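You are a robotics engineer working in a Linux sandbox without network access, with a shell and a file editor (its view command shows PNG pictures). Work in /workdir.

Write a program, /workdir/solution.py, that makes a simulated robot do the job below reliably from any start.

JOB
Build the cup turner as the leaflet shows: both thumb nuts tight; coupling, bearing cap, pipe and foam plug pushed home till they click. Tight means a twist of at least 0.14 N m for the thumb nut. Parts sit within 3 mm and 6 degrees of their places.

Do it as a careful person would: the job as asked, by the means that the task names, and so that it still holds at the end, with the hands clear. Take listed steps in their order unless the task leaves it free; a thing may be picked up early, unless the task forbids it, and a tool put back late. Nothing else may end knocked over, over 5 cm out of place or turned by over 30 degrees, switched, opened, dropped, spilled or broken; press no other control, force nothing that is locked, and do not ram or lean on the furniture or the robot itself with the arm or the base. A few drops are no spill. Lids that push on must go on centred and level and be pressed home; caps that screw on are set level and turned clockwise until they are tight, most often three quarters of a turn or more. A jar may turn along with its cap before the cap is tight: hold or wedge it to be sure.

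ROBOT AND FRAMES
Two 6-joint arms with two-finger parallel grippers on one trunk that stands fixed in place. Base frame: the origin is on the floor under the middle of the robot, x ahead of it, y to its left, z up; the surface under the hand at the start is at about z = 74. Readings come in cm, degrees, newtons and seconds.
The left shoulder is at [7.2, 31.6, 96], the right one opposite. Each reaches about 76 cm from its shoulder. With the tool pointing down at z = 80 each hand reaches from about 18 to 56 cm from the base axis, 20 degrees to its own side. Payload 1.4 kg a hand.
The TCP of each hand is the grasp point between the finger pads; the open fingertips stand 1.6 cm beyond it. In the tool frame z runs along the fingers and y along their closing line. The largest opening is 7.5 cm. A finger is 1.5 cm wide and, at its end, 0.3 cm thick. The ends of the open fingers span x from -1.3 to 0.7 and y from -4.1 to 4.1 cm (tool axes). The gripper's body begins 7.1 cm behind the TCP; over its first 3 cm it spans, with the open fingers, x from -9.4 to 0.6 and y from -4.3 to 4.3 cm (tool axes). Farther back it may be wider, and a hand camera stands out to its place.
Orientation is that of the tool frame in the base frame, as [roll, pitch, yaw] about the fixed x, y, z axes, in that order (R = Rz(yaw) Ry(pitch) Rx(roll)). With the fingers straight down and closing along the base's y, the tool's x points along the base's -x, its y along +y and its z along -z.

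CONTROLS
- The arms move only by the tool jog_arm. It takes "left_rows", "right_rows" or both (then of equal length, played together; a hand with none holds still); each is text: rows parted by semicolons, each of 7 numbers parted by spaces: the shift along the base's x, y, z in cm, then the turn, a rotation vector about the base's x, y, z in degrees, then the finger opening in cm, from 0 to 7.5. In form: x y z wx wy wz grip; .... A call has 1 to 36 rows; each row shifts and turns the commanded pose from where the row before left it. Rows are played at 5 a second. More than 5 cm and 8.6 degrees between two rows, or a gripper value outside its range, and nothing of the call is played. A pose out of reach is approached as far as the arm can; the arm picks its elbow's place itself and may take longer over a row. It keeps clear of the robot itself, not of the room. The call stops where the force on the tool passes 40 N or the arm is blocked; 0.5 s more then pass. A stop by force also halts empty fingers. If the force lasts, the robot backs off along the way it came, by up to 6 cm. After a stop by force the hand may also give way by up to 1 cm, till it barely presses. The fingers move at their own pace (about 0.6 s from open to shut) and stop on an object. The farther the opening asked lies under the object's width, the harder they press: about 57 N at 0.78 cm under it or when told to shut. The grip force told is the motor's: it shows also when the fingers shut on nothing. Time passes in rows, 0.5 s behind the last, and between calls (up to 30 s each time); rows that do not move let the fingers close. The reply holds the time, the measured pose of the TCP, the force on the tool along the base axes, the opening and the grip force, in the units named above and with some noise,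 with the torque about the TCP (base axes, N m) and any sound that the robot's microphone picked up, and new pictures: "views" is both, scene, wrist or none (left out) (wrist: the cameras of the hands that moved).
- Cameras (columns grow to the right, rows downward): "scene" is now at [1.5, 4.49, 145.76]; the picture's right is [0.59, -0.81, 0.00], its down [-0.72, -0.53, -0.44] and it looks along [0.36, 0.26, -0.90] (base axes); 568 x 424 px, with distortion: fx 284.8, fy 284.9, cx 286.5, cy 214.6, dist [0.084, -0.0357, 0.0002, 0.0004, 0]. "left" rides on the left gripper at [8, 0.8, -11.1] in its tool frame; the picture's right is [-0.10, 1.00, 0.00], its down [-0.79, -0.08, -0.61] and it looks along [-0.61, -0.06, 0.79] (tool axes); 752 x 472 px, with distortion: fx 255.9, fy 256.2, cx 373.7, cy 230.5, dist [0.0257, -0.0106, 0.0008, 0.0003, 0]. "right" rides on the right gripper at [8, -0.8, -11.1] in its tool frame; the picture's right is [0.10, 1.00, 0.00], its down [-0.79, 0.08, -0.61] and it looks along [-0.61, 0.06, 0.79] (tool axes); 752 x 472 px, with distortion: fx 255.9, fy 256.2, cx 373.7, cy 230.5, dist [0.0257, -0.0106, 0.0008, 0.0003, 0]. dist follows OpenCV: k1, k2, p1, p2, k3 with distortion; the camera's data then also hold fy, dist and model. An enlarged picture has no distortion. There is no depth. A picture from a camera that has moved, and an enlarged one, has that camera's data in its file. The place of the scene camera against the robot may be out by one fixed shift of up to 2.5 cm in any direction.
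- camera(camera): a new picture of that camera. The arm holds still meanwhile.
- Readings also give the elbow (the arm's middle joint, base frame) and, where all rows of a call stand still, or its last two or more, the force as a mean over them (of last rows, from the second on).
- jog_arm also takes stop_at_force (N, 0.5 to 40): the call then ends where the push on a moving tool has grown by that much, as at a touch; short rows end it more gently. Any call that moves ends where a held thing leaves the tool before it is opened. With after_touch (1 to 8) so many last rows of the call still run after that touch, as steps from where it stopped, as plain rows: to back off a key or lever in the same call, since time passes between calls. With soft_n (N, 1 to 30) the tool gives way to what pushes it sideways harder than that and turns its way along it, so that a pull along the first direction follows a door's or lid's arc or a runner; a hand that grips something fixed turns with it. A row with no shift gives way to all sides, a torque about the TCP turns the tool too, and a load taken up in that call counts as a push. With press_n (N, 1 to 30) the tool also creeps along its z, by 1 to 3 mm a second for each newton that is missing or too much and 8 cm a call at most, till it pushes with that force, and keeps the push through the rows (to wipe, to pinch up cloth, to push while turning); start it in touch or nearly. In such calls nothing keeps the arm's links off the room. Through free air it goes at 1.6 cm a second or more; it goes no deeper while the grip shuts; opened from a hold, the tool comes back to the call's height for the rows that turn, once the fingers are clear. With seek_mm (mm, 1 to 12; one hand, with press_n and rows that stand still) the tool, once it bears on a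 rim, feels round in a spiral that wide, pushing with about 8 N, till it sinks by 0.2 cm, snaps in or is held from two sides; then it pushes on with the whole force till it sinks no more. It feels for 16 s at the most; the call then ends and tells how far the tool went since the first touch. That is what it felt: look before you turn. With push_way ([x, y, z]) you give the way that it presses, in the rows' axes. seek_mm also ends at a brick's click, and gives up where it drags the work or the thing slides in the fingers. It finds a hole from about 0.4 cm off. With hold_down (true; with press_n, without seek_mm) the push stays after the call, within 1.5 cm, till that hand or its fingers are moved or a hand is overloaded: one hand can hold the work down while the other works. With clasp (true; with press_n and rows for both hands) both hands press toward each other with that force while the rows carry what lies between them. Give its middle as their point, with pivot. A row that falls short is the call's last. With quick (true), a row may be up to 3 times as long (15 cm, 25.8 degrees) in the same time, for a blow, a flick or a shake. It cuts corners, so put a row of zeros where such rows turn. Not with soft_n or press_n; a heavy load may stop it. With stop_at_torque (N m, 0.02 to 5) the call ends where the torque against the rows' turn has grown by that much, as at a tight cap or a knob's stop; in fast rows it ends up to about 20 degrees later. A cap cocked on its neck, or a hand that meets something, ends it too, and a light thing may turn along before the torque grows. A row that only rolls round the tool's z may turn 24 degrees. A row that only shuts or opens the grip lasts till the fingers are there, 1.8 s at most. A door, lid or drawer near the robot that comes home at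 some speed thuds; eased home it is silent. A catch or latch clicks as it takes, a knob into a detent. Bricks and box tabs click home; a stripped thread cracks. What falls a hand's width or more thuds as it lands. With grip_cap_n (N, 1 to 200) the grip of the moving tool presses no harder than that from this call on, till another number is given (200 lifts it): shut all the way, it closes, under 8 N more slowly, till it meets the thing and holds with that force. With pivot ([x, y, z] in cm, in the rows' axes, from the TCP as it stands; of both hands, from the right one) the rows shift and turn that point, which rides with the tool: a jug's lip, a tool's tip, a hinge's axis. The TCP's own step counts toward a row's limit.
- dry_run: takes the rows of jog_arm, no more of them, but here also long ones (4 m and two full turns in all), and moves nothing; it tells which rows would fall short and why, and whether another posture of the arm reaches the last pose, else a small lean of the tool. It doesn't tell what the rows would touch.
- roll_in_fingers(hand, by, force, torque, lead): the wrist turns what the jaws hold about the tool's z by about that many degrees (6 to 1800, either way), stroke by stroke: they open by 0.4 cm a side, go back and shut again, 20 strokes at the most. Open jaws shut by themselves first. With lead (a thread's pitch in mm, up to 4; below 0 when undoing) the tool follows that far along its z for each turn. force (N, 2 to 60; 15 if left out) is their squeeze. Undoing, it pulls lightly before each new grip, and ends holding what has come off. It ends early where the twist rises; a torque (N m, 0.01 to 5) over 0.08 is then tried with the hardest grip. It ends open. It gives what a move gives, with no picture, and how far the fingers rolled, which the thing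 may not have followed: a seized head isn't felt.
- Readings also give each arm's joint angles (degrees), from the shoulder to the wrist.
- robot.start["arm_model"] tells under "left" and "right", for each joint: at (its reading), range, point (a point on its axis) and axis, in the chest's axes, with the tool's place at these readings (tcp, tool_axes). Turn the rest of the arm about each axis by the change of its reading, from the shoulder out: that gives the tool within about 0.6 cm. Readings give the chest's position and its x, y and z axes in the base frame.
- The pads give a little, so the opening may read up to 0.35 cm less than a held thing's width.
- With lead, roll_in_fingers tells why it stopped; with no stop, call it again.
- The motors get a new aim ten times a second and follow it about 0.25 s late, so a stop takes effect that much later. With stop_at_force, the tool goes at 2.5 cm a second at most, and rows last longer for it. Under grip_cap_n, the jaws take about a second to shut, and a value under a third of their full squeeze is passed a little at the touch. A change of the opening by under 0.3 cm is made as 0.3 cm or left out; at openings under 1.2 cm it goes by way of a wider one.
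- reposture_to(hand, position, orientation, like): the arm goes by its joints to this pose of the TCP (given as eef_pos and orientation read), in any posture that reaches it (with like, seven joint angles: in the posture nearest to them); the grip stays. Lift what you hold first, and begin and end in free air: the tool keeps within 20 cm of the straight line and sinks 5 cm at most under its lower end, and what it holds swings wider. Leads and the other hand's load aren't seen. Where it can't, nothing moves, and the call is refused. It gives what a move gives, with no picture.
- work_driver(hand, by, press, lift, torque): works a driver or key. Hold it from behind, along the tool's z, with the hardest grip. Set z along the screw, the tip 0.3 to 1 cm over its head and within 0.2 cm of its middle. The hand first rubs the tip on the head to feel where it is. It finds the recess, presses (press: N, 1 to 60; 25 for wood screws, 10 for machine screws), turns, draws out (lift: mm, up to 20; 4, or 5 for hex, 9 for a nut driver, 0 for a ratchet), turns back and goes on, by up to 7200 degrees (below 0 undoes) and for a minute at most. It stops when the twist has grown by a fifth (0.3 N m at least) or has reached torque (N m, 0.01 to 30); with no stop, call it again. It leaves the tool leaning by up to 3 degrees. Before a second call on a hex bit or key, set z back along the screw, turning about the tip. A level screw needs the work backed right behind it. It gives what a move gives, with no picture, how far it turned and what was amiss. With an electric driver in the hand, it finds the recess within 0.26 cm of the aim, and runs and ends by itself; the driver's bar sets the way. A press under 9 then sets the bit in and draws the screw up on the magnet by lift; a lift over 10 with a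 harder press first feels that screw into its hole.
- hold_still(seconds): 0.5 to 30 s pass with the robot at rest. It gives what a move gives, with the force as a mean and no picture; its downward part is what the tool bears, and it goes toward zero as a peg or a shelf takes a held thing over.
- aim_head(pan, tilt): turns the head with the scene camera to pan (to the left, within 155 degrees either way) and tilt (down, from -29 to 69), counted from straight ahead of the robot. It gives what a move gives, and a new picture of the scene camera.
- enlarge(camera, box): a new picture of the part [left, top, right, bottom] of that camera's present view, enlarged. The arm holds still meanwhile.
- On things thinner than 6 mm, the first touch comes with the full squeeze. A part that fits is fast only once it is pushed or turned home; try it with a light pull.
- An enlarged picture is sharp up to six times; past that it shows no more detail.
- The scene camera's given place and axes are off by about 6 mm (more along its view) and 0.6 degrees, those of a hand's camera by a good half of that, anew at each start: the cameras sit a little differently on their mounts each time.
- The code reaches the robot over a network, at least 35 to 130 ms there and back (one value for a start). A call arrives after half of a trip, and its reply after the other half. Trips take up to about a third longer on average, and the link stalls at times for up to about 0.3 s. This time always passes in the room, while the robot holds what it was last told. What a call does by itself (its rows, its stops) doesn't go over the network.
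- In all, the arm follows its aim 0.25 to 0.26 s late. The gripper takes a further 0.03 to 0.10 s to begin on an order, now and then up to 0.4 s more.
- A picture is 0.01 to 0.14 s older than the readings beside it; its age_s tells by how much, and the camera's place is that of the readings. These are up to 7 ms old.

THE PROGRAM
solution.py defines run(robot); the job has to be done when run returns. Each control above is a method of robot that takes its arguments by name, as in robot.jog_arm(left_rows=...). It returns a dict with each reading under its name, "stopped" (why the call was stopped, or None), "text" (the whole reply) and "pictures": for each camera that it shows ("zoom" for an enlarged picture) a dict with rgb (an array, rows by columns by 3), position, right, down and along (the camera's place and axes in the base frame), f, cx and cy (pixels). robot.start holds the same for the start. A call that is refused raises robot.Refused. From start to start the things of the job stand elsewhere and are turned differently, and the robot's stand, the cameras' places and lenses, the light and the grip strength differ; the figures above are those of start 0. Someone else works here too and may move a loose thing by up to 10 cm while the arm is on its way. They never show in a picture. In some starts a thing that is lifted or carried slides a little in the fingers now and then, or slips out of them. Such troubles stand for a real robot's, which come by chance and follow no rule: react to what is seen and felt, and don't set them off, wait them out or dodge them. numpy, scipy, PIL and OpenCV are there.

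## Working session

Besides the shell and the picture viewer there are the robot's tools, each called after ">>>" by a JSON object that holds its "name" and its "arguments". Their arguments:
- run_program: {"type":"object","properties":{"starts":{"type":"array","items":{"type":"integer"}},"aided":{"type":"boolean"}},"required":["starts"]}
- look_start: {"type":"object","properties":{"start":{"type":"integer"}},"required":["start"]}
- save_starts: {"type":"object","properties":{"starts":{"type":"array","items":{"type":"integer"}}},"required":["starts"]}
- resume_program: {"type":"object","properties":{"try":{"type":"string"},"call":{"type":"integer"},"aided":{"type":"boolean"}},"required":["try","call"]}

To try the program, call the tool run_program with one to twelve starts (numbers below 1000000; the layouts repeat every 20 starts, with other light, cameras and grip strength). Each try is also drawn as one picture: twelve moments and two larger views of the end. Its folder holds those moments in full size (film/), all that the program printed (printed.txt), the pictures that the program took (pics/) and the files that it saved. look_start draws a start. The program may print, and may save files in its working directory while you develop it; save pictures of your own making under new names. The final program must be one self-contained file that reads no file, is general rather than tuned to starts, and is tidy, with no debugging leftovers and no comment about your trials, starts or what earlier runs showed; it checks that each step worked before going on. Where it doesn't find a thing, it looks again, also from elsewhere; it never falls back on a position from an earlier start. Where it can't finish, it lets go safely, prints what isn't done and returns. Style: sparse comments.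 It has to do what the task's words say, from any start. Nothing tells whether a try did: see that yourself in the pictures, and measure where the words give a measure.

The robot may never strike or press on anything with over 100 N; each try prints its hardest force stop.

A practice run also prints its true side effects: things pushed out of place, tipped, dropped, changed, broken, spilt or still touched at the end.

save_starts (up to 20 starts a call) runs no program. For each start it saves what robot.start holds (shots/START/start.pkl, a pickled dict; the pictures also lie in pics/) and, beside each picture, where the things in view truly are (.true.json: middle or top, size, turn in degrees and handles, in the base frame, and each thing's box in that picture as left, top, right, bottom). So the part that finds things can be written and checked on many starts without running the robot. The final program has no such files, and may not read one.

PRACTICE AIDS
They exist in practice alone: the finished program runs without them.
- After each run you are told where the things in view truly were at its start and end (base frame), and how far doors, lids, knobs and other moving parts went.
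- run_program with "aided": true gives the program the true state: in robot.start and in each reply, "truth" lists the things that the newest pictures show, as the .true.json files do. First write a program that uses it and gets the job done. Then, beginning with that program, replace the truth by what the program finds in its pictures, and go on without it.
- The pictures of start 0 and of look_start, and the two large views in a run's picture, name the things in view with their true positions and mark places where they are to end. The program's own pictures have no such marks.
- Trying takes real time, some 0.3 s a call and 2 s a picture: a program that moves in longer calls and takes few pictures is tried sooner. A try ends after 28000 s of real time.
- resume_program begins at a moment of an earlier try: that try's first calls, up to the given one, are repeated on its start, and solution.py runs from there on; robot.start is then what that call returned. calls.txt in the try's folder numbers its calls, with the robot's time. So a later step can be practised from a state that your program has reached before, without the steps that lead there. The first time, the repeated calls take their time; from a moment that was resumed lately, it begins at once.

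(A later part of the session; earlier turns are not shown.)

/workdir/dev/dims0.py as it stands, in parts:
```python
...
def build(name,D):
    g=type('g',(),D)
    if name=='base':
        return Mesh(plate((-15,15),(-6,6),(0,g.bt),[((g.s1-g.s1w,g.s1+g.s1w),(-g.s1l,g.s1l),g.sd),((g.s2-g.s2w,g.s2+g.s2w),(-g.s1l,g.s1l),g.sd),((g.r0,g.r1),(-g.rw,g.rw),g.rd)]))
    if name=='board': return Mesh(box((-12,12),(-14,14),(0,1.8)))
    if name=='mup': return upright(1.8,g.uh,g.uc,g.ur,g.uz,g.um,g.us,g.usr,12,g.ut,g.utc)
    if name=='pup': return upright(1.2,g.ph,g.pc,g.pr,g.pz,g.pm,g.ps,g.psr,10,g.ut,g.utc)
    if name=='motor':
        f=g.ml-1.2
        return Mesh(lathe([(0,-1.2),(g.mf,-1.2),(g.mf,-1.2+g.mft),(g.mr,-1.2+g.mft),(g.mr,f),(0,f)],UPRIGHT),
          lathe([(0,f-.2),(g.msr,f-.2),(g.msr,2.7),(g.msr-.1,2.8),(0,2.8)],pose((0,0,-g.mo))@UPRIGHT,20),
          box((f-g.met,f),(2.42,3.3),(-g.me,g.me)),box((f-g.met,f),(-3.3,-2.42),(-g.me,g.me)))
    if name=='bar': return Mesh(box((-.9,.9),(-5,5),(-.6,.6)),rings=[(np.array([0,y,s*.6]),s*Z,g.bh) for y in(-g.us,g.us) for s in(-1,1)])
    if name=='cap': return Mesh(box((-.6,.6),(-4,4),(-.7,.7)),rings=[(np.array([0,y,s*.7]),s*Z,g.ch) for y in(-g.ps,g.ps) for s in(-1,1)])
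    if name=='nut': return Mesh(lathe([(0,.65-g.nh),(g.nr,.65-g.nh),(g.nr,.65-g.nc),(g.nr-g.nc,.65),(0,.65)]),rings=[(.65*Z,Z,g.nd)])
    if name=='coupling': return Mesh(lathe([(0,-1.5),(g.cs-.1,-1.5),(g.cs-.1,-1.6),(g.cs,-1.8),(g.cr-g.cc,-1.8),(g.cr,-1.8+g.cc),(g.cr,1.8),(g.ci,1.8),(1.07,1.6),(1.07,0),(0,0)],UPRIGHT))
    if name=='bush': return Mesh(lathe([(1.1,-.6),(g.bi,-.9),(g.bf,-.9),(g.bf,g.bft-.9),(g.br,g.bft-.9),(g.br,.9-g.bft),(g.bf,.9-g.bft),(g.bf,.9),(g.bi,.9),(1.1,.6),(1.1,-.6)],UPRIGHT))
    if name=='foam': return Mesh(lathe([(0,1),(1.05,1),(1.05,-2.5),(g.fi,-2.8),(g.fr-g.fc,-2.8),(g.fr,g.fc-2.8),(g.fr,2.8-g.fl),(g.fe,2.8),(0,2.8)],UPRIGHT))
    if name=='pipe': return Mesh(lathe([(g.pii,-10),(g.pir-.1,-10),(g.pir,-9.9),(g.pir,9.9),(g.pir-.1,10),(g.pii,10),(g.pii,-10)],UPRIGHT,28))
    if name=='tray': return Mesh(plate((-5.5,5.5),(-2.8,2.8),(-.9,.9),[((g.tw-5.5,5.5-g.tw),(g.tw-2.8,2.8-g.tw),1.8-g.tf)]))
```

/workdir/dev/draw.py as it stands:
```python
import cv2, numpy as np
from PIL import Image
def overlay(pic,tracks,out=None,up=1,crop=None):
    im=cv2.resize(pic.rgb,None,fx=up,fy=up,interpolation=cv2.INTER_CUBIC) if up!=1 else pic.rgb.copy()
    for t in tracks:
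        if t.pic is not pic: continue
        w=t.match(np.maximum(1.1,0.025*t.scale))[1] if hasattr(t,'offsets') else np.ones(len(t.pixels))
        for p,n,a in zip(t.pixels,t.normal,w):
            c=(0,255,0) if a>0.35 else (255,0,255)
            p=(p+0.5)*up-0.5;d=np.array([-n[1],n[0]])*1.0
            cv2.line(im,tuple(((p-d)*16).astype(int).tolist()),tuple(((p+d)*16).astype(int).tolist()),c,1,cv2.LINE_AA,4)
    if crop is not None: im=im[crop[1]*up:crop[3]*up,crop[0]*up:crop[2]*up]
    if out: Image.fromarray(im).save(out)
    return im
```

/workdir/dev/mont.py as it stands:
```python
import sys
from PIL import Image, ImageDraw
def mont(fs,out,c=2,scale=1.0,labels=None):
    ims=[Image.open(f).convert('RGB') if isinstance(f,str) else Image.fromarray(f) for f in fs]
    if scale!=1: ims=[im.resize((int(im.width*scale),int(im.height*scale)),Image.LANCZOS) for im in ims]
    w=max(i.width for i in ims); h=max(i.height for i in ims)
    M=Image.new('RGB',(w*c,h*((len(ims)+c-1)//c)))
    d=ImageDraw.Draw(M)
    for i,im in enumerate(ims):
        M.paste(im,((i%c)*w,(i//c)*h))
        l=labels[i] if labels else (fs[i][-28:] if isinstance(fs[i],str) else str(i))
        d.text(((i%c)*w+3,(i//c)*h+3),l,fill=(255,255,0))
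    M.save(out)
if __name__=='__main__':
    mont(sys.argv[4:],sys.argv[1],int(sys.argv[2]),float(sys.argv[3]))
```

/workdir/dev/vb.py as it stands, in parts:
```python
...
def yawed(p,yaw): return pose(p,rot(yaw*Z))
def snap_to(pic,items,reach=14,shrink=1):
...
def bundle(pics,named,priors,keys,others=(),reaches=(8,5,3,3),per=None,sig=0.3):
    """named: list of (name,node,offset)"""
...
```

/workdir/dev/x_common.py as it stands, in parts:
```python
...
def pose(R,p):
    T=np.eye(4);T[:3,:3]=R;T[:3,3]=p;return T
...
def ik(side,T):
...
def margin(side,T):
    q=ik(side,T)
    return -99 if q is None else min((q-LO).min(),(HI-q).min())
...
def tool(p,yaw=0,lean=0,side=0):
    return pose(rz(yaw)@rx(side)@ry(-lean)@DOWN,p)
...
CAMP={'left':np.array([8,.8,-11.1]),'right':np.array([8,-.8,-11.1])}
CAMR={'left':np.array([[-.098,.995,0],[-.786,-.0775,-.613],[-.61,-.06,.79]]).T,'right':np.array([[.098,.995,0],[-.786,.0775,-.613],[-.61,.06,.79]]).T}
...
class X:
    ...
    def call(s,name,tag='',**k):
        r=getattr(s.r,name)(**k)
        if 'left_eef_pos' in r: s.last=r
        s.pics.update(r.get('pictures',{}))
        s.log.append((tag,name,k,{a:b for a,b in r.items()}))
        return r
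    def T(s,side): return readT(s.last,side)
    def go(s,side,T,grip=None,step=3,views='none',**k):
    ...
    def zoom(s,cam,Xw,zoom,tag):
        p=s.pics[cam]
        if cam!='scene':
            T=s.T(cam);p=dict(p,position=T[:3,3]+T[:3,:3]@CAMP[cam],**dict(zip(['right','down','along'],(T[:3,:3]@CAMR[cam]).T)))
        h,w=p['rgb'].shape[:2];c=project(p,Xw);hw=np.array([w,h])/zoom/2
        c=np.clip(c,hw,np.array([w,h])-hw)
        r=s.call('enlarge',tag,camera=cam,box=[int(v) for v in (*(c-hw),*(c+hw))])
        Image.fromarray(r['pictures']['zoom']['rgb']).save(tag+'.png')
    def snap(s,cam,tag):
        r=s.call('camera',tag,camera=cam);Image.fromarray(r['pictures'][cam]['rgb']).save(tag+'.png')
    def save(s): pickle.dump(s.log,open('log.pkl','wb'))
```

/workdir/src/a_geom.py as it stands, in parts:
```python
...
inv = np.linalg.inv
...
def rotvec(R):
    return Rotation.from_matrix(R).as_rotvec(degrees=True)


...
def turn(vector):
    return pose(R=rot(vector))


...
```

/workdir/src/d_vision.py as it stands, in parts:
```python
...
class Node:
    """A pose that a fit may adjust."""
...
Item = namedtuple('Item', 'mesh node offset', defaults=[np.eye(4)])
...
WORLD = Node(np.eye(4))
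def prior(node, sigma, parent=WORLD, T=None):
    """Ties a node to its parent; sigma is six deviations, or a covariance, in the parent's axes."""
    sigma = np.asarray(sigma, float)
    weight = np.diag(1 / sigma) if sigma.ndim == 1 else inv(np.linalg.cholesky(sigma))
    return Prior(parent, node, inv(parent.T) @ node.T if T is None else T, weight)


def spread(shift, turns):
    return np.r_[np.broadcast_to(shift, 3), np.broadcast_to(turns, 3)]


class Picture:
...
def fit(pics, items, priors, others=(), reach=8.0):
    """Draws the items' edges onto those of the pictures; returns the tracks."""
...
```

View /tmp/m1.png

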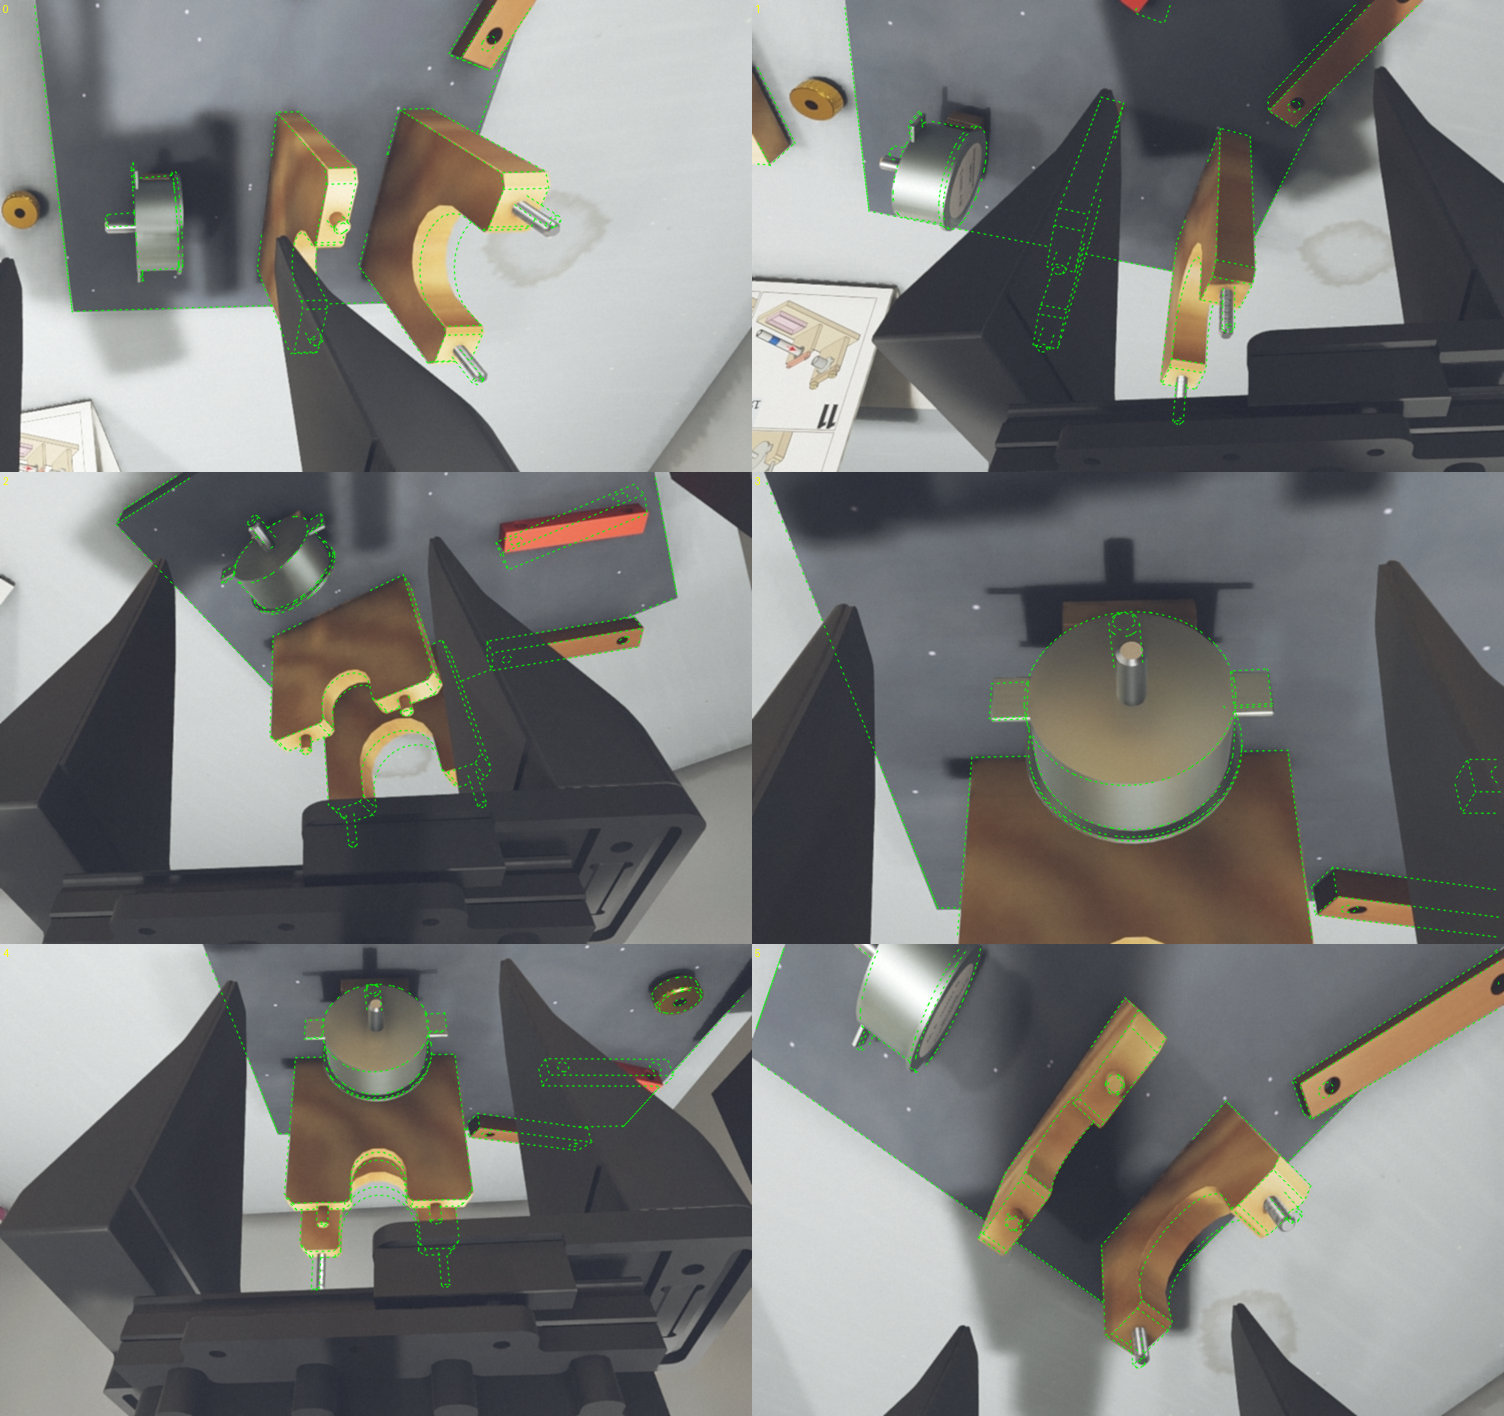

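```bash
cd /workdir; sed -i 's/mo=.8/mo=0/; s/uz=8.6/uz=7.9/; s/pz=7.8/pz=7.7/' dev/dims0.py
sed -i 's/g.usr,12,/g.usr,g.utop,/; s/g.psr,10,/g.psr,g.ptop,/; s/^D=dict(/D=dict(utop=12.,ptop=10.,/' dev/dims0.py
cat > /tmp/t.py <<'E'
exec(open('dev/vb.py').read())
pics,pri,tags,N=pickle.load(open('/tmp/st.pkl','rb'))
pri=[p._replace(parent=WORLD) for p in pri]
N['cap'].T=yawed((20.8,45.5,76.4),70)@turn(90*Y)
N['nut2']=Node(yawed((34.9,27.5,74.65),0))
for n in N:
    pri.append(prior(N[n],spread([.05,.05,.001],[.01,.01,1]) if n=='board' else spread(.2,4) if n in('cap','motor','mup','pup') else spread([.2,.2,.001],[.01,.01,2])))
named=[(n.rstrip('2'),N[n],np.eye(4)) for n in N if n!='base']
bundle(pics,named,pri,['bh'],reaches=(10,6))
tr=bundle(pics,named,pri,'uh uc ur uz um us usr utop ph pc pr pz pm ps psr ptop mr mf ml mft msr mo me met bh ch nr nh nc nd'.split(),reaches=(6,5,3,3,3))
for n in N: print(n,(inv(N['board'].T)@N[n].T)[:3,3],rotvec((inv(N['board'].T)@N[n].T)[:3,:3]))
mont([overlay(p,tr) for p,t in zip(pics,tags) if t in('a_up','a_mot','d_mot','f_up','b_cap','h_mot')],'/tmp/m1.png',2)
E
python3 /tmp/t.py
```

```text
bh=0.104(0.020)
uh=9.861(0.020) uc=0.397(0.008) ur=2.528(0.006) uz=7.505(0.020) um=0.190(0.011) us=3.711(0.005) usr=0.117(0.005) utop=12.097(0.030) ph=8.993(0.013) pc=0.393(0.009) pr=1.497(0.007) pz=7.541(0.016) pm=0.087(0.012) ps=3.001(0.007) psr=0.295(0.005) ptop=9.993(0.018) mr=2.460(0.002) mf=2.709(0.004) ml=2.360(0.003) mft=0.172(0.003) msr=0.350(0.003) mo=0.003(0.007) me=0.576(0.006) met=0.171(0.004) bh=0.361(0.006) ch=0.724(0.025) nr=1.050(0.002) nh=0.985(0.013) nc=-0.001(0.002) nd=0.326(0.003)
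board [0. 0. 0.] [ 0.  0. -0.]
mup [-8.03  6.03  1.82] [0.08 0.06 0.01]
pup [-1.02  6.02  1.8 ] [ 0.02 -0.01  0.1 ]
motor [6.33 6.01 5.05] [-0.13 -0.07 -0.04]
bar [-11.41  -6.21   2.4 ] [  0.    -0.   -18.71]
cap [-2.14 -8.9   2.37] [-111.13   21.58  118.41]
nut [ 6.19 -9.52  2.45] [-0.   -0.   94.81]
base [32.78  8.61  0.  ] [   0.01   -0.   -167.95]
nut2 [14.61  6.83  0.65] [-0.   -0.   95.09]
```

View /tmp/m1.png

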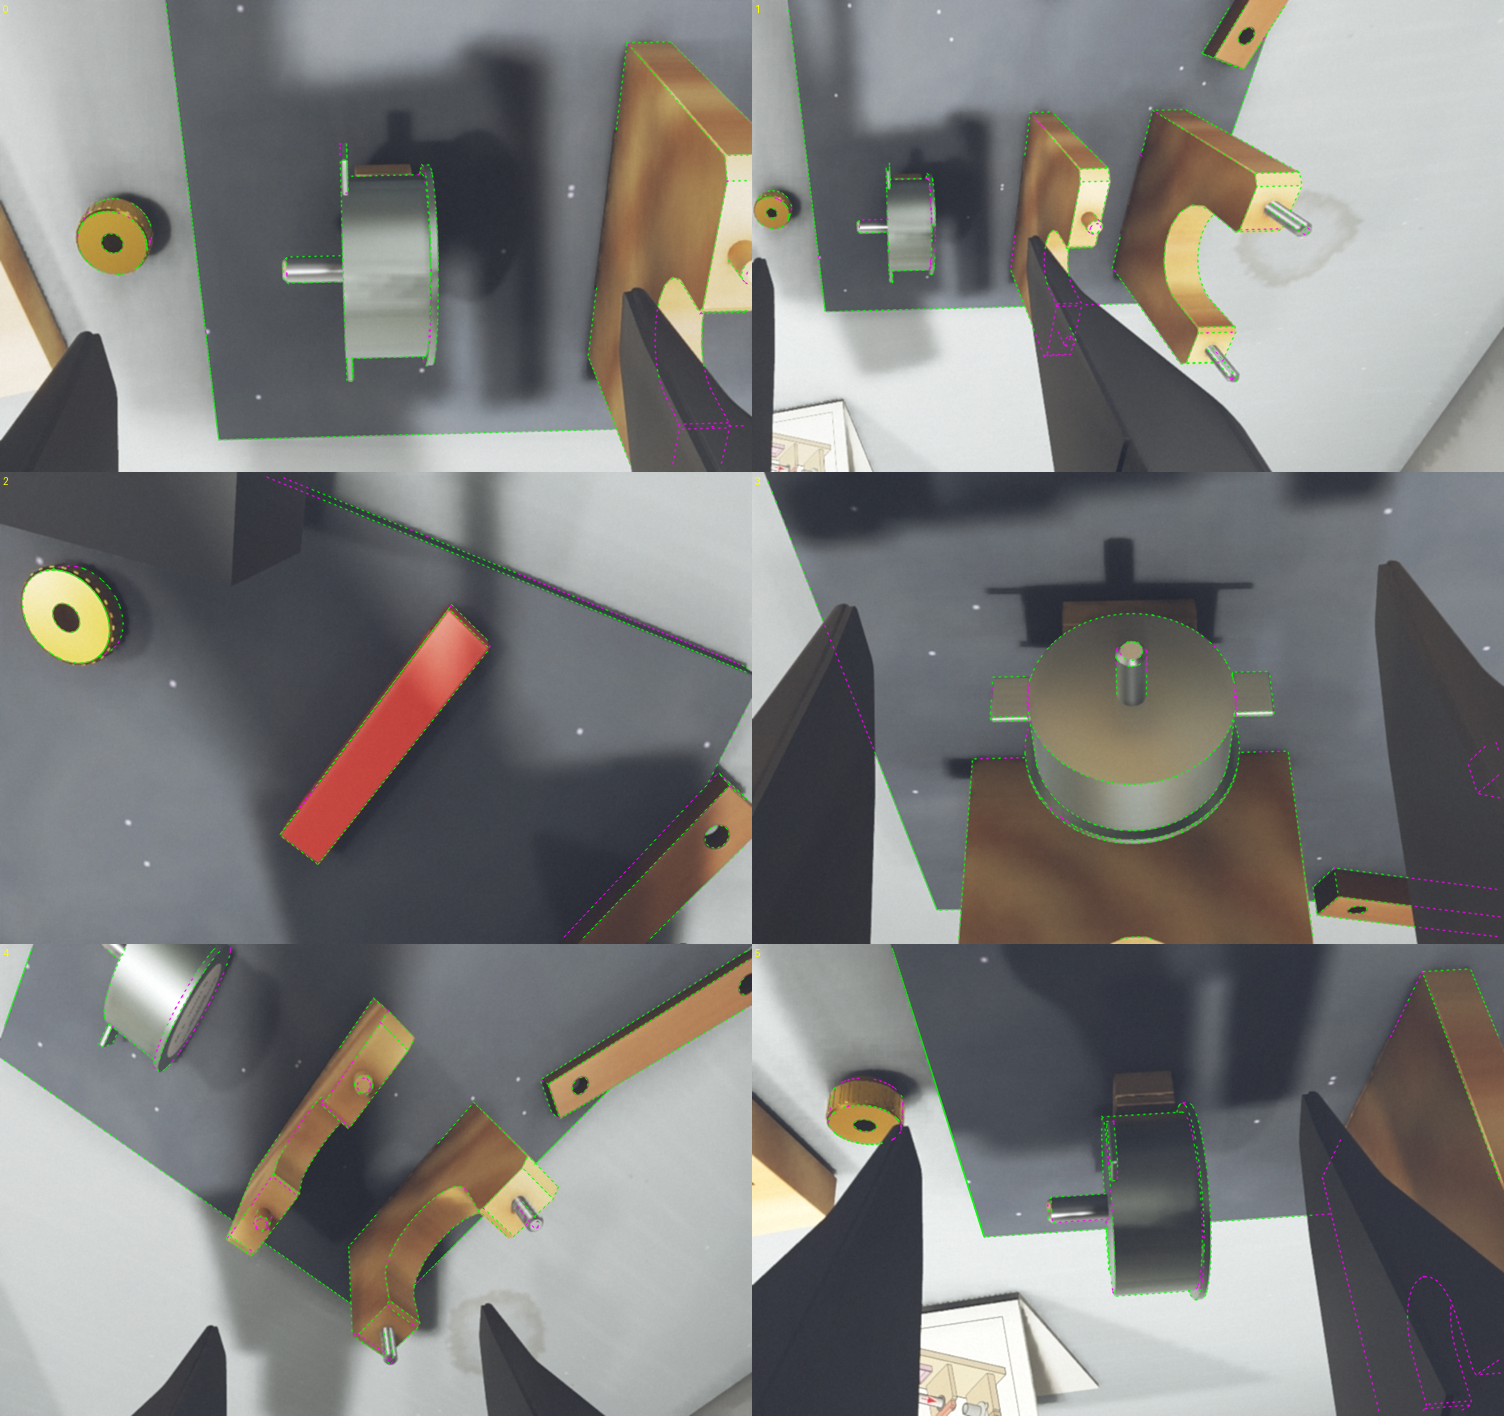

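```bash
cd /workdir; python3 - <<'E'
import re
s=open('dev/dims0.py').read()
new=dict(uh=9.85,uc=.4,ur=2.53,uz=7.5,um=.2,us=3.7,usr=.29,utop=12.05,ph=9.0,pc=.4,pr=1.5,pz=7.5,pm=.1,mr=2.46,ml=2.36,mft=.17,me=.58,met=.17,bh=.36,ch=.33,nh=.95,nc=.03,nd=.32,bt=1.8,rd=.4,sd=1.7,rw=2.92,r0=2.89,r1=14.09)
for k,v in new.items(): s=re.sub(r'([(, ]%s=)-?[\d.]+'%k,r'\g<1>%s'%v,s,count=1)
open('dev/dims0.py','w').write(s)
E
cat > /tmp/t.py <<'E'
exec(open('dev/vb.py').read())
import x_common as xc
for st,lay in ((0,[(32.5,30,-90),(31.4,62.2,-89),(30.3,-.3,-91)]),(5,[(32.5,20,-90),(33.5,51.8,-87),(30.5,-9.6,-92)])):
  L=pickle.load(open(f'runs/006_start{st}/log.pkl','rb'))
  its=[Item(build(n,D),Node(yawed((x,y,74),a))) for n,(x,y,a) in zip(['base','board','board'],lay)]
  E=None;CT=pose(xc.CAMP['left'],Rotation.from_matrix(xc.CAMR['left']).as_matrix());out=[]
  for tag,n,k,r in L:
    if not r.get('pictures'): continue
    pic=Picture(r['pictures']['left']);q=xc.ik('left',pic.told@inv(CT))
    if E is None:
        snap_to(pic,its,25);fit([pic],its,[prior(pic.node,spread(1,4))],[],8);fit([pic],its,[prior(pic.node,spread(1,4))]+[prior(i.node,spread([.1,.1,.001],[.01,.01,1])) for i in its[1:]],[],4)
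    else: pic.node.T=pic.told@E
    t=fit([pic],its,[prior(pic.node,spread(1,4))],[],8);E=inv(pic.told)@pic.node.T
    qt=xc.ik('left',pic.node.T@inv(CT))
    out.append((tag[0],q-tag[1],qt-q))
  if st==0:
    for o in out[:36]: print(o[0],o[1],o[2])
  for kind in('plain','dither'):
    a=np.array([o[2] for o in out if o[0].startswith(kind)]);print(st,kind,a.mean(0),a.std(0))
E
python3 /tmp/t.py
```

```text
stair0 [ 0.01  0.11  0.12 -0.23  0.01  0.2 ] [ 1.34  0.28 -0.07 -0.84  2.93 -2.58]
stair0 [ 0.29  0.02  0.21 -0.24  0.17  0.24] [ 1.38  0.34 -0.08 -0.86  3.01 -2.52]
stair0 [ 0.77  0.06  0.4  -0.61  0.22  0.26] [ 1.69  0.22 -0.05 -0.81  2.95 -2.54]
stair0 [ 0.82  0.04  0.39 -0.6   0.27  0.27] [ 1.66  0.25 -0.05 -0.81  2.89 -2.54]
stair0 [ 0.89 -0.01  0.44 -0.65  0.43  0.19] [ 1.7   0.26 -0.06 -0.86  2.91 -2.51]
stair0 [ 0.37 -0.03  0.41 -0.65  0.42  0.32] [ 1.42  0.27 -0.03 -0.87  2.92 -2.51]
stair1 [ 0.41 -0.79  0.49 -0.73  0.43  0.34] [ 1.38  0.23 -0.02 -0.87  2.91 -2.53]
stair1 [ 0.36 -0.8   0.49 -0.83  0.44  0.35] [ 1.44  0.16 -0.03 -0.89  2.91 -2.54]
stair1 [ 0.48 -0.07  0.48 -0.87  0.45  0.37] [ 1.35  0.25 -0.03 -0.9   2.91 -2.54]
stair1 [ 0.39  0.35  0.46 -0.88  0.46  0.33] [ 1.43  0.28 -0.02 -0.88  2.93 -2.52]
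stair1 [ 0.38  0.25  0.49 -0.92  0.46  0.3 ] [ 1.45  0.25 -0.01 -0.86  2.93 -2.49]
stair1 [ 0.41 -0.54  0.51 -0.93  0.46  0.31] [ 1.42  0.21 -0.01 -0.86  2.92 -2.5 ]
stair2 [ 0.49 -0.57  0.44 -0.89  0.5   0.38] [ 1.34  0.24 -0.03 -0.91  2.88 -2.59]
stair2 [ 0.45 -0.55  0.46 -0.93  0.49  0.32] [ 1.39  0.21 -0.02 -0.92  2.9  -2.54]
stair2 [ 0.29 -0.47  0.96 -0.93  0.42  0.29] [ 1.56  0.15  0.05 -0.89  2.97 -2.49]
stair2 [ 0.41 -0.58  1.23 -0.97  0.49  0.32] [ 1.45  0.24 -0.05 -0.88  2.93 -2.52]
stair2 [ 0.43 -0.51  1.2  -1.01  0.49  0.33] [ 1.44  0.18 -0.01 -0.83  2.93 -2.51]
stair2 [ 0.34 -0.53  0.43 -1.01  0.45  0.31] [ 1.54  0.21 -0.04 -0.83  2.98 -2.49]
stair3 [ 0.44 -0.56  0.49 -1.55  0.52  0.31] [ 1.43  0.24 -0.06 -0.88  2.9  -2.51]
stair3 [ 0.45 -0.59  0.48 -1.5   0.53  0.29] [ 1.39  0.26 -0.01 -0.98  2.87 -2.54]
stair3 [ 0.47 -0.59  0.48 -0.39  0.52  0.42] [ 1.38  0.26 -0.01 -0.92  2.89 -2.56]
stair3 [ 0.25 -0.55  0.5  -0.05  0.46  0.38] [ 1.66  0.24 -0.07 -0.83  2.99 -2.45]
stair3 [ 0.47 -0.55  0.48 -0.08  0.52  0.46] [ 1.43  0.22 -0.06 -0.8   2.94 -2.53]
stair3 [ 0.4  -0.56  0.48 -1.5   0.53  0.41] [ 1.52  0.19 -0.01 -0.89  2.94 -2.49]
stair4 [ 0.42 -0.58  0.49 -1.38  0.08  0.41] [ 1.5   0.22 -0.02 -0.89  2.91 -2.49]
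stair4 [ 0.43 -0.57  0.48 -1.43  0.22  0.31] [ 1.49  0.23 -0.01 -0.85  2.88 -2.5 ]
stair4 [ 0.35 -0.55  0.49 -1.23  1.08  0.33] [ 1.56  0.2  -0.01 -0.89  3.06 -2.5 ]
stair4 [ 0.41 -0.57  0.46 -1.2   1.37  0.3 ] [ 1.5   0.22  0.   -0.9   3.11 -2.48]
stair4 [ 0.51 -0.61  0.51 -1.16  1.49  0.3 ] [ 1.4   0.27 -0.07 -0.91  3.11 -2.54]
stair4 [ 0.49 -0.61  0.52 -1.22  0.26  0.34] [ 1.44  0.25 -0.05 -0.87  2.92 -2.57]
stair5 [ 0.47 -0.56  0.51 -1.21  0.29 -0.07] [ 1.45  0.22 -0.05 -0.87  2.92 -2.57]
stair5 [ 0.46 -0.57  0.47 -1.18  0.27 -0.15] [ 1.44  0.23 -0.02 -0.9   2.94 -2.56]
stair5 [ 0.45 -0.57  0.5  -1.22  0.34  0.8 ] [ 1.46  0.21 -0.04 -0.86  2.98 -2.44]
stair5 [ 0.31 -0.52  0.48 -1.22  0.42  0.68] [ 1.62  0.16 -0.01 -0.86  2.92 -2.35]
stair5 [ 0.33 -0.52  0.54 -1.28  0.41  0.63] [ 1.61  0.19 -0.11 -0.77  2.93 -2.43]
stair5 [ 0.46 -0.54  0.48 -1.2   0.44  0.18] [ 1.48  0.19 -0.03 -0.86  2.91 -2.53]
0 plain [ 1.51  0.23 -0.02 -0.85  3.   -2.55] [0.15 0.09 0.13 0.12 0.13 0.06]
0 dither [ 1.55  0.22 -0.02 -0.87  2.98 -2.54] [0.05 0.08 0.08 0.07 0.09 0.02]
5 plain [ 1.22  0.1   0.76 -0.39  0.15 -6.33] [1.3  0.42 0.83 1.17 0.89 1.32]
5 dither [ 1.1   0.07  0.85 -0.51  0.01 -6.51] [1.41 0.41 0.72 1.1  1.02 1.47]
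```

```bash
cd /workdir; cat > dev/e4.py <<'E'
def run(robot):
    x=X(robot)
    try: main(x)
    finally: x.save()
def main(x):
    def view(side,T,items,tag,grip=None):
        print(tag,margin(side,T))
        if margin(side,T)<0: return
        x.go(side,T,grip);x.snap(side,tag)
        for n,(P,z) in items.items(): x.zoom(side,P,z,tag+'_'+n)
    tr={}
    for t in x.r.start['truth']: tr.setdefault(t['name'],[]).append(t)
    if abs(tr['turner base'][0]['centre'][0]-39.4)<.2:
        n=[34.3,43.5,75.1]
        view('left',tool([30,43,90],0,0),{},'a')
        view('left',tool([31,42,81],0,10),{'n':(n,6)},'b')
        view('left',tool([35,40,81],70,0),{'n':(n,6)},'c')
        view('left',tool([30,34,81],0,30),{'base':([33.4,30,75],4)},'d')
        view('left',tool([50,25,92],0,45),{'l%d'%i:([64,25+dy,z],4) for i,(dy,z) in enumerate([(8,86),(0,86),(-8,86),(8,79),(0,79)])},'e')
        x.go('left',tool([36,20,93],0,20))
        x.go('left',tool([40,8,90],-30,20))
        x.go('right',tool([36,-6,94],70,35))
        for i,g in enumerate([7.5,4,1.5,0]):
            x.call('jog_arm',left_rows=f'0 0 0 0 0 0 {g}',views='none');x.grip['left']=g
            x.snap('left','g%d'%i);x.zoom('left',(x.T('left')@[0,0,-1.5,1])[:3],1.7,'g%d_z'%i)
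        x.call('jog_arm',left_rows=f'0 0 0 0 0 0 4',views='none');x.grip['left']=4
        for i,(yaw,lean) in enumerate([(-30,20),(-90,0),(20,0),(70,0)]):
            x.go('left',tool([40,8,90],yaw,lean))
            x.snap('right','r%d'%i);x.zoom('right',(x.T('left')@[-2,0,-4,1])[:3],2.5,'r%d_z'%i)
            x.zoom('scene',(x.T('left')@[0,0,-8,1])[:3],3,'s%d'%i)
    else:
        n=[27.6,45.7,74.6];c=[25.1,60.5,74.7]
        view('left',tool([28,45,90],0,0),{},'a')
        view('left',tool([29,45,80],20,0),{'n':(n,6)},'b')
        view('left',tool([29,42,80],80,25),{'n':(n,6)},'c')
        view('left',tool([27,59,81],50,0),{'cap':(c,3)},'d')
        view('left',tool([29,62,81],10,0),{'cap':(c,3)},'e')
E
cat dev/x_common.py dev/e4.py > solution.py
```

```text
(no output)
```

>>> {"name": "run_program", "arguments": {"starts": [9,6], "aided": true}}

```text
start 9: the program ran to its end; ended at 50 s after 50 calls; force stops 0; side effects: none; picture: runs/007_start9/film.png
truly, at the start (base frame, cm): turner base middle [39.4, 25.4, 75.0], turned -79.0 degrees; motor upright middle [36.2, 64.4, 81.0], turned -88.0 degrees; pipe upright middle [36.5, 57.4, 80.0], turned -88.0 degrees; drip tray middle [25.9, -4.9, 76.7], turned -92.0 degrees; geared motor middle [36.8, 49.3, 79.0], turned 97.0 degrees; clamp bar middle [19.3, 64.8, 76.4], turned -170.0 degrees; bearing bush middle [35.7, -13.7, 77.6], turned 176.0 degrees; thumb nut middle [25.3, 65.3, 76.4], turned 6.0 degrees; thumb nut middle [34.3, 43.5, 75.1], turned 2.0 degrees; shaft coupling middle [35.9, -6.6, 77.1], turned 89.0 degrees; bearing cap middle [46.4, 57.7, 74.6], turned -143.0 degrees; banded pipe middle [43.9, -5.4, 76.8], turned 176.0 degrees; green foam plug middle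 [36.1, 1.6, 78.6], turned -92.0 degrees; pipe parts board middle [34.4, -5.1, 75.0], turned -92.0 degrees; motor parts board middle [30.5, 56.2, 75.4], turned -88.0 degrees; purple t-shirt middle [35.1, -44.0, 76.8], its own corners (two of the hem, then the upper outer ends) [[33.3, -50.3, 74.2], [42.0, -47.4, 74.2], [44.7, -44.4, 74.1], [26.9, -48.4, 74.1]], the middle of its top edge [37.2, -34.0, 74.2], 20% lying open
truly, at the end (base frame, cm): turner base middle [39.4, 25.4, 75.0], turned -79.0 degrees; motor upright middle [36.2, 64.4, 81.0], turned -88.0 degrees; pipe upright middle [36.5, 57.4, 80.0], turned -88.0 degrees; drip tray middle [25.9, -4.9, 76.7], turned -92.0 degrees; geared motor middle [36.8, 49.3, 79.0], turned 97.0 degrees; clamp bar middle [19.3, 64.8, 76.4], turned -170.0 degrees; bearing bush middle [35.7, -13.7, 77.6], turned 176.0 degrees; thumb nut middle [25.3, 65.3, 76.4], turned 6.0 degrees; shaft coupling middle [35.9, -6.6, 77.1], turned 89.0 degrees; bearing cap middle [46.4, 57.7, 74.6], turned -143.0 degrees; banded pipe middle [43.9, -5.4, 76.8], turned 176.0 degrees; green foam plug middle [36.1, 1.6, 78.6], turned -92.0 degrees; pipe parts board middle [34.4, -5.1, 75.0], turned -92.0 degrees; cup turner leaflet middle [63.3, 31.3, 87.3], turned -79.0 degrees; purple t-shirt middle [35.1, -44.0, 76.8], its own corners (two of the hem, then the upper outer ends) [[33.3, -50.3, 74.2], [42.0, -47.4, 74.2], [44.7, -44.4, 74.1], [26.9, -48.4, 74.1]], the middle of its top edge [37.2, -34.0, 74.2], 20% lying open
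a 29.848596882512552
left err [-0.05  0.15  0.44  0.4  -0.3  -0.2 ] q [-24.8  10.9 110.   58.7  90.2 -25. ] F [1.3, 0.5, 1.5] None
b 45.67473106358017
left err [ 0.11  0.18 -0.03  0.39  0.3  -0.03] q [-24.4  14.7 128.7  27.6  86.4 -24.2] F [-1.3, 0.8, 1.9] None
c 47.83134998656969
left err [ 0.03 -0.41 -0.32 -0.23 -1.51 -0.2 ] q [-24.6  24.4 116.7  37.6  89.1  45.2] F [-1.5, -1.0, -0.7] None
d 18.127451514478793
left err [-0.13  0.45 -0.32 -0.12  1.5   2.65] q [-12.2  -5.5 156.    1.3  85.4  -8.4] F [1.9, 0.4, -0.6] None
e 59.93148396430547
left err [ 0.35 -0.39  0.34  0.19 -1.2  -1.39] q [  8.4  11.4 115.    7.7  95.2   4.7] F [-3.7, 1.3, -1.0] None
left err [-0.3   0.23 -0.61  0.47  1.2  -0.13] q [ 19.2   3.  114.   45.4  96.5  17.9] F [0.0, 1.4, -1.4] None
left err [-0.31  0.39  0.39 -0.29 -0.52  1.6 ] q [32.9 20.6 97.6 41.3 91.6  4.2] F [-3.6, 2.4, -1.3] None
right err [-0.01 -0.37 -0.46 -1.07  0.84 -0.82] q [ 33.2   7.8 109.3  34.7  70.7 -31. ] F [2.4, 0.7, 0.5] None
left err [ 0.15 -0.07  0.17 -0.04 -0.44 -0.03] q [33.1 22.2 95.8 41.6 91.2  2.8] F [-1.8, 1.8, -0.1] None
left err [ 0.26 -0.06  0.24  0.   -0.4   0.3 ] q [ 37.8  37.6  72.2  69.9  90.3 -51.9] F [0.0, -0.3, -0.4] None
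left err [-0.43 -0.18 -0.84 -0.45  0.69 -1.8 ] q [28.6 38.2 73.9 68.4 89.3 46.7] F [-0.9, 0.9, 0.0] None
left err [-0.12 -0.24  0.04  0.1   0.28  0.1 ] q [27.1 29.9 85.  65.5 89.9 97.1] F [5.0, -1.8, -0.1] None

start 6: the program ran to its end; ended at 15 s after 14 calls; force stops 0; side effects: none; picture: runs/007_start6/film.png
truly, at the start (base frame, cm): turner base middle [35.9, 25.1, 75.0], turned -96.0 degrees; motor upright middle [49.5, 64.0, 81.0], turned -104.0 degrees; pipe upright middle [47.8, 57.2, 80.0], turned -104.0 degrees; drip tray middle [35.0, 2.0, 76.7], turned 82.0 degrees; geared motor middle [45.9, 49.3, 79.0], turned 84.0 degrees; clamp bar middle [38.9, 68.6, 76.4], turned -157.0 degrees; bearing bush middle [44.1, -14.1, 77.6], turned -112.0 degrees; thumb nut middle [57.3, 63.6, 76.4], turned 56.0 degrees; thumb nut middle [27.6, 45.7, 74.6], turned -14.0 degrees; shaft coupling middle [43.8, -7.1, 77.1], turned 93.0 degrees; bearing cap middle [25.1, 60.5, 74.7], turned 145.0 degrees; banded pipe middle [51.8, -5.3, 76.8], turned -112.0 degrees; green foam plug middle [43.5, 1.1, 78.6], turned -88.0 degrees; pipe parts board middle [42.3, -5.7, 75.0], turned -88.0 degrees; motor parts board middle [41.8, 57.6, 75.4], turned -104.0 degrees; purple t-shirt middle [45.1, -44.0, 76.8], its own corners (two of the hem, then the upper outer ends) [[43.3, -50.3, 74.2], [52.0, -47.4, 74.2], [54.7, -44.4, 74.1], [36.9, -48.4, 74.1]], the middle of its top edge [47.2, -34.0, 74.2], 20% lying open
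truly, at the end (base frame, cm): turner base middle [35.9, 25.1, 75.0], turned -96.0 degrees; motor upright middle [49.5, 64.0, 81.0], turned -104.0 degrees; pipe upright middle [47.8, 57.2, 80.0], turned -104.0 degrees; drip tray middle [35.0, 2.0, 76.7], turned 82.0 degrees; geared motor middle [45.9, 49.3, 79.0], turned 84.0 degrees; clamp bar middle [38.9, 68.6, 76.4], turned -157.0 degrees; bearing bush middle [44.1, -14.1, 77.6], turned -112.0 degrees; thumb nut middle [57.3, 63.6, 76.4], turned 56.0 degrees; thumb nut middle [27.6, 45.7, 74.6], turned -14.0 degrees; shaft coupling middle [43.8, -7.1, 77.1], turned 93.0 degrees; bearing cap middle [25.1, 60.5, 74.7], turned 145.0 degrees; banded pipe middle [51.8, -5.3, 76.8], turned -112.0 degrees; green foam plug middle [43.5, 1.1, 78.6], turned -88.0 degrees; motor parts board middle [41.8, 57.6, 75.4], turned -104.0 degrees; pipe parts board middle [42.3, -5.7, 75.0], turned -88.0 degrees; purple t-shirt middle [45.1, -44.0, 76.8], its own corners (two of the hem, then the upper outer ends) [[43.3, -50.3, 74.2], [52.0, -47.4, 74.2], [54.7, -44.4, 74.1], [36.9, -48.4, 74.1]], the middle of its top edge [47.2, -34.0, 74.2], 20% lying open
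a 30.21480495072514
left err [-0.06  0.31  0.55  0.8  -0.   -0.1 ] q [-29.8   9.2 111.9  58.6  90.7 -29.9] F [-0.1, 1.3, 1.0] None
b 51.75096043991553
left err [ 0.27 -0.23 -0.14 -0.34 -0.23 -0.8 ] q [-30.8  23.7 120.4  36.   89.5 -11.6] F [0.3, 0.9, 1.7] None
c 31.614571535976694
left err [-0.33 -0.16 -0.61 -0.89  0.15  0.6 ] q [-22.3   7.1 144.2  15.4 110.3  55.9] F [-0.6, 0.1, -0.1] None
d 40.08163374012122
left err [ 0.13  0.17  0.39  1.22 -0.88  0.5 ] q [-53.6  36.   95.7  46.8  90.1  -3.2] F [-2.0, -3.5, -0.8] None
e 36.39024477523306
left err [-0.01  0.05  0.11 -0.23  0.16  0.7 ] q [-50.3  42.5  85.4  52.4  89.9 -39.6] F [-2.6, -1.7, -0.5] None
```

```bash
cd /workdir/runs; A=007_start9; B=007_start6; python3 ../dev/mont.py /tmp/m1.png 2 1 $A/b_n.png $A/c_n.png $B/b_n.png $B/c_n.png $B/d_cap.png $A/d_base.png;  python3 ../dev/mont.py /tmp/m2.png 2 1 $A/g0_z.png $A/g2_z.png $A/r0_z.png $A/r1_z.png $A/r2_z.png $A/r3_z.png
```

```text
(no output)
```

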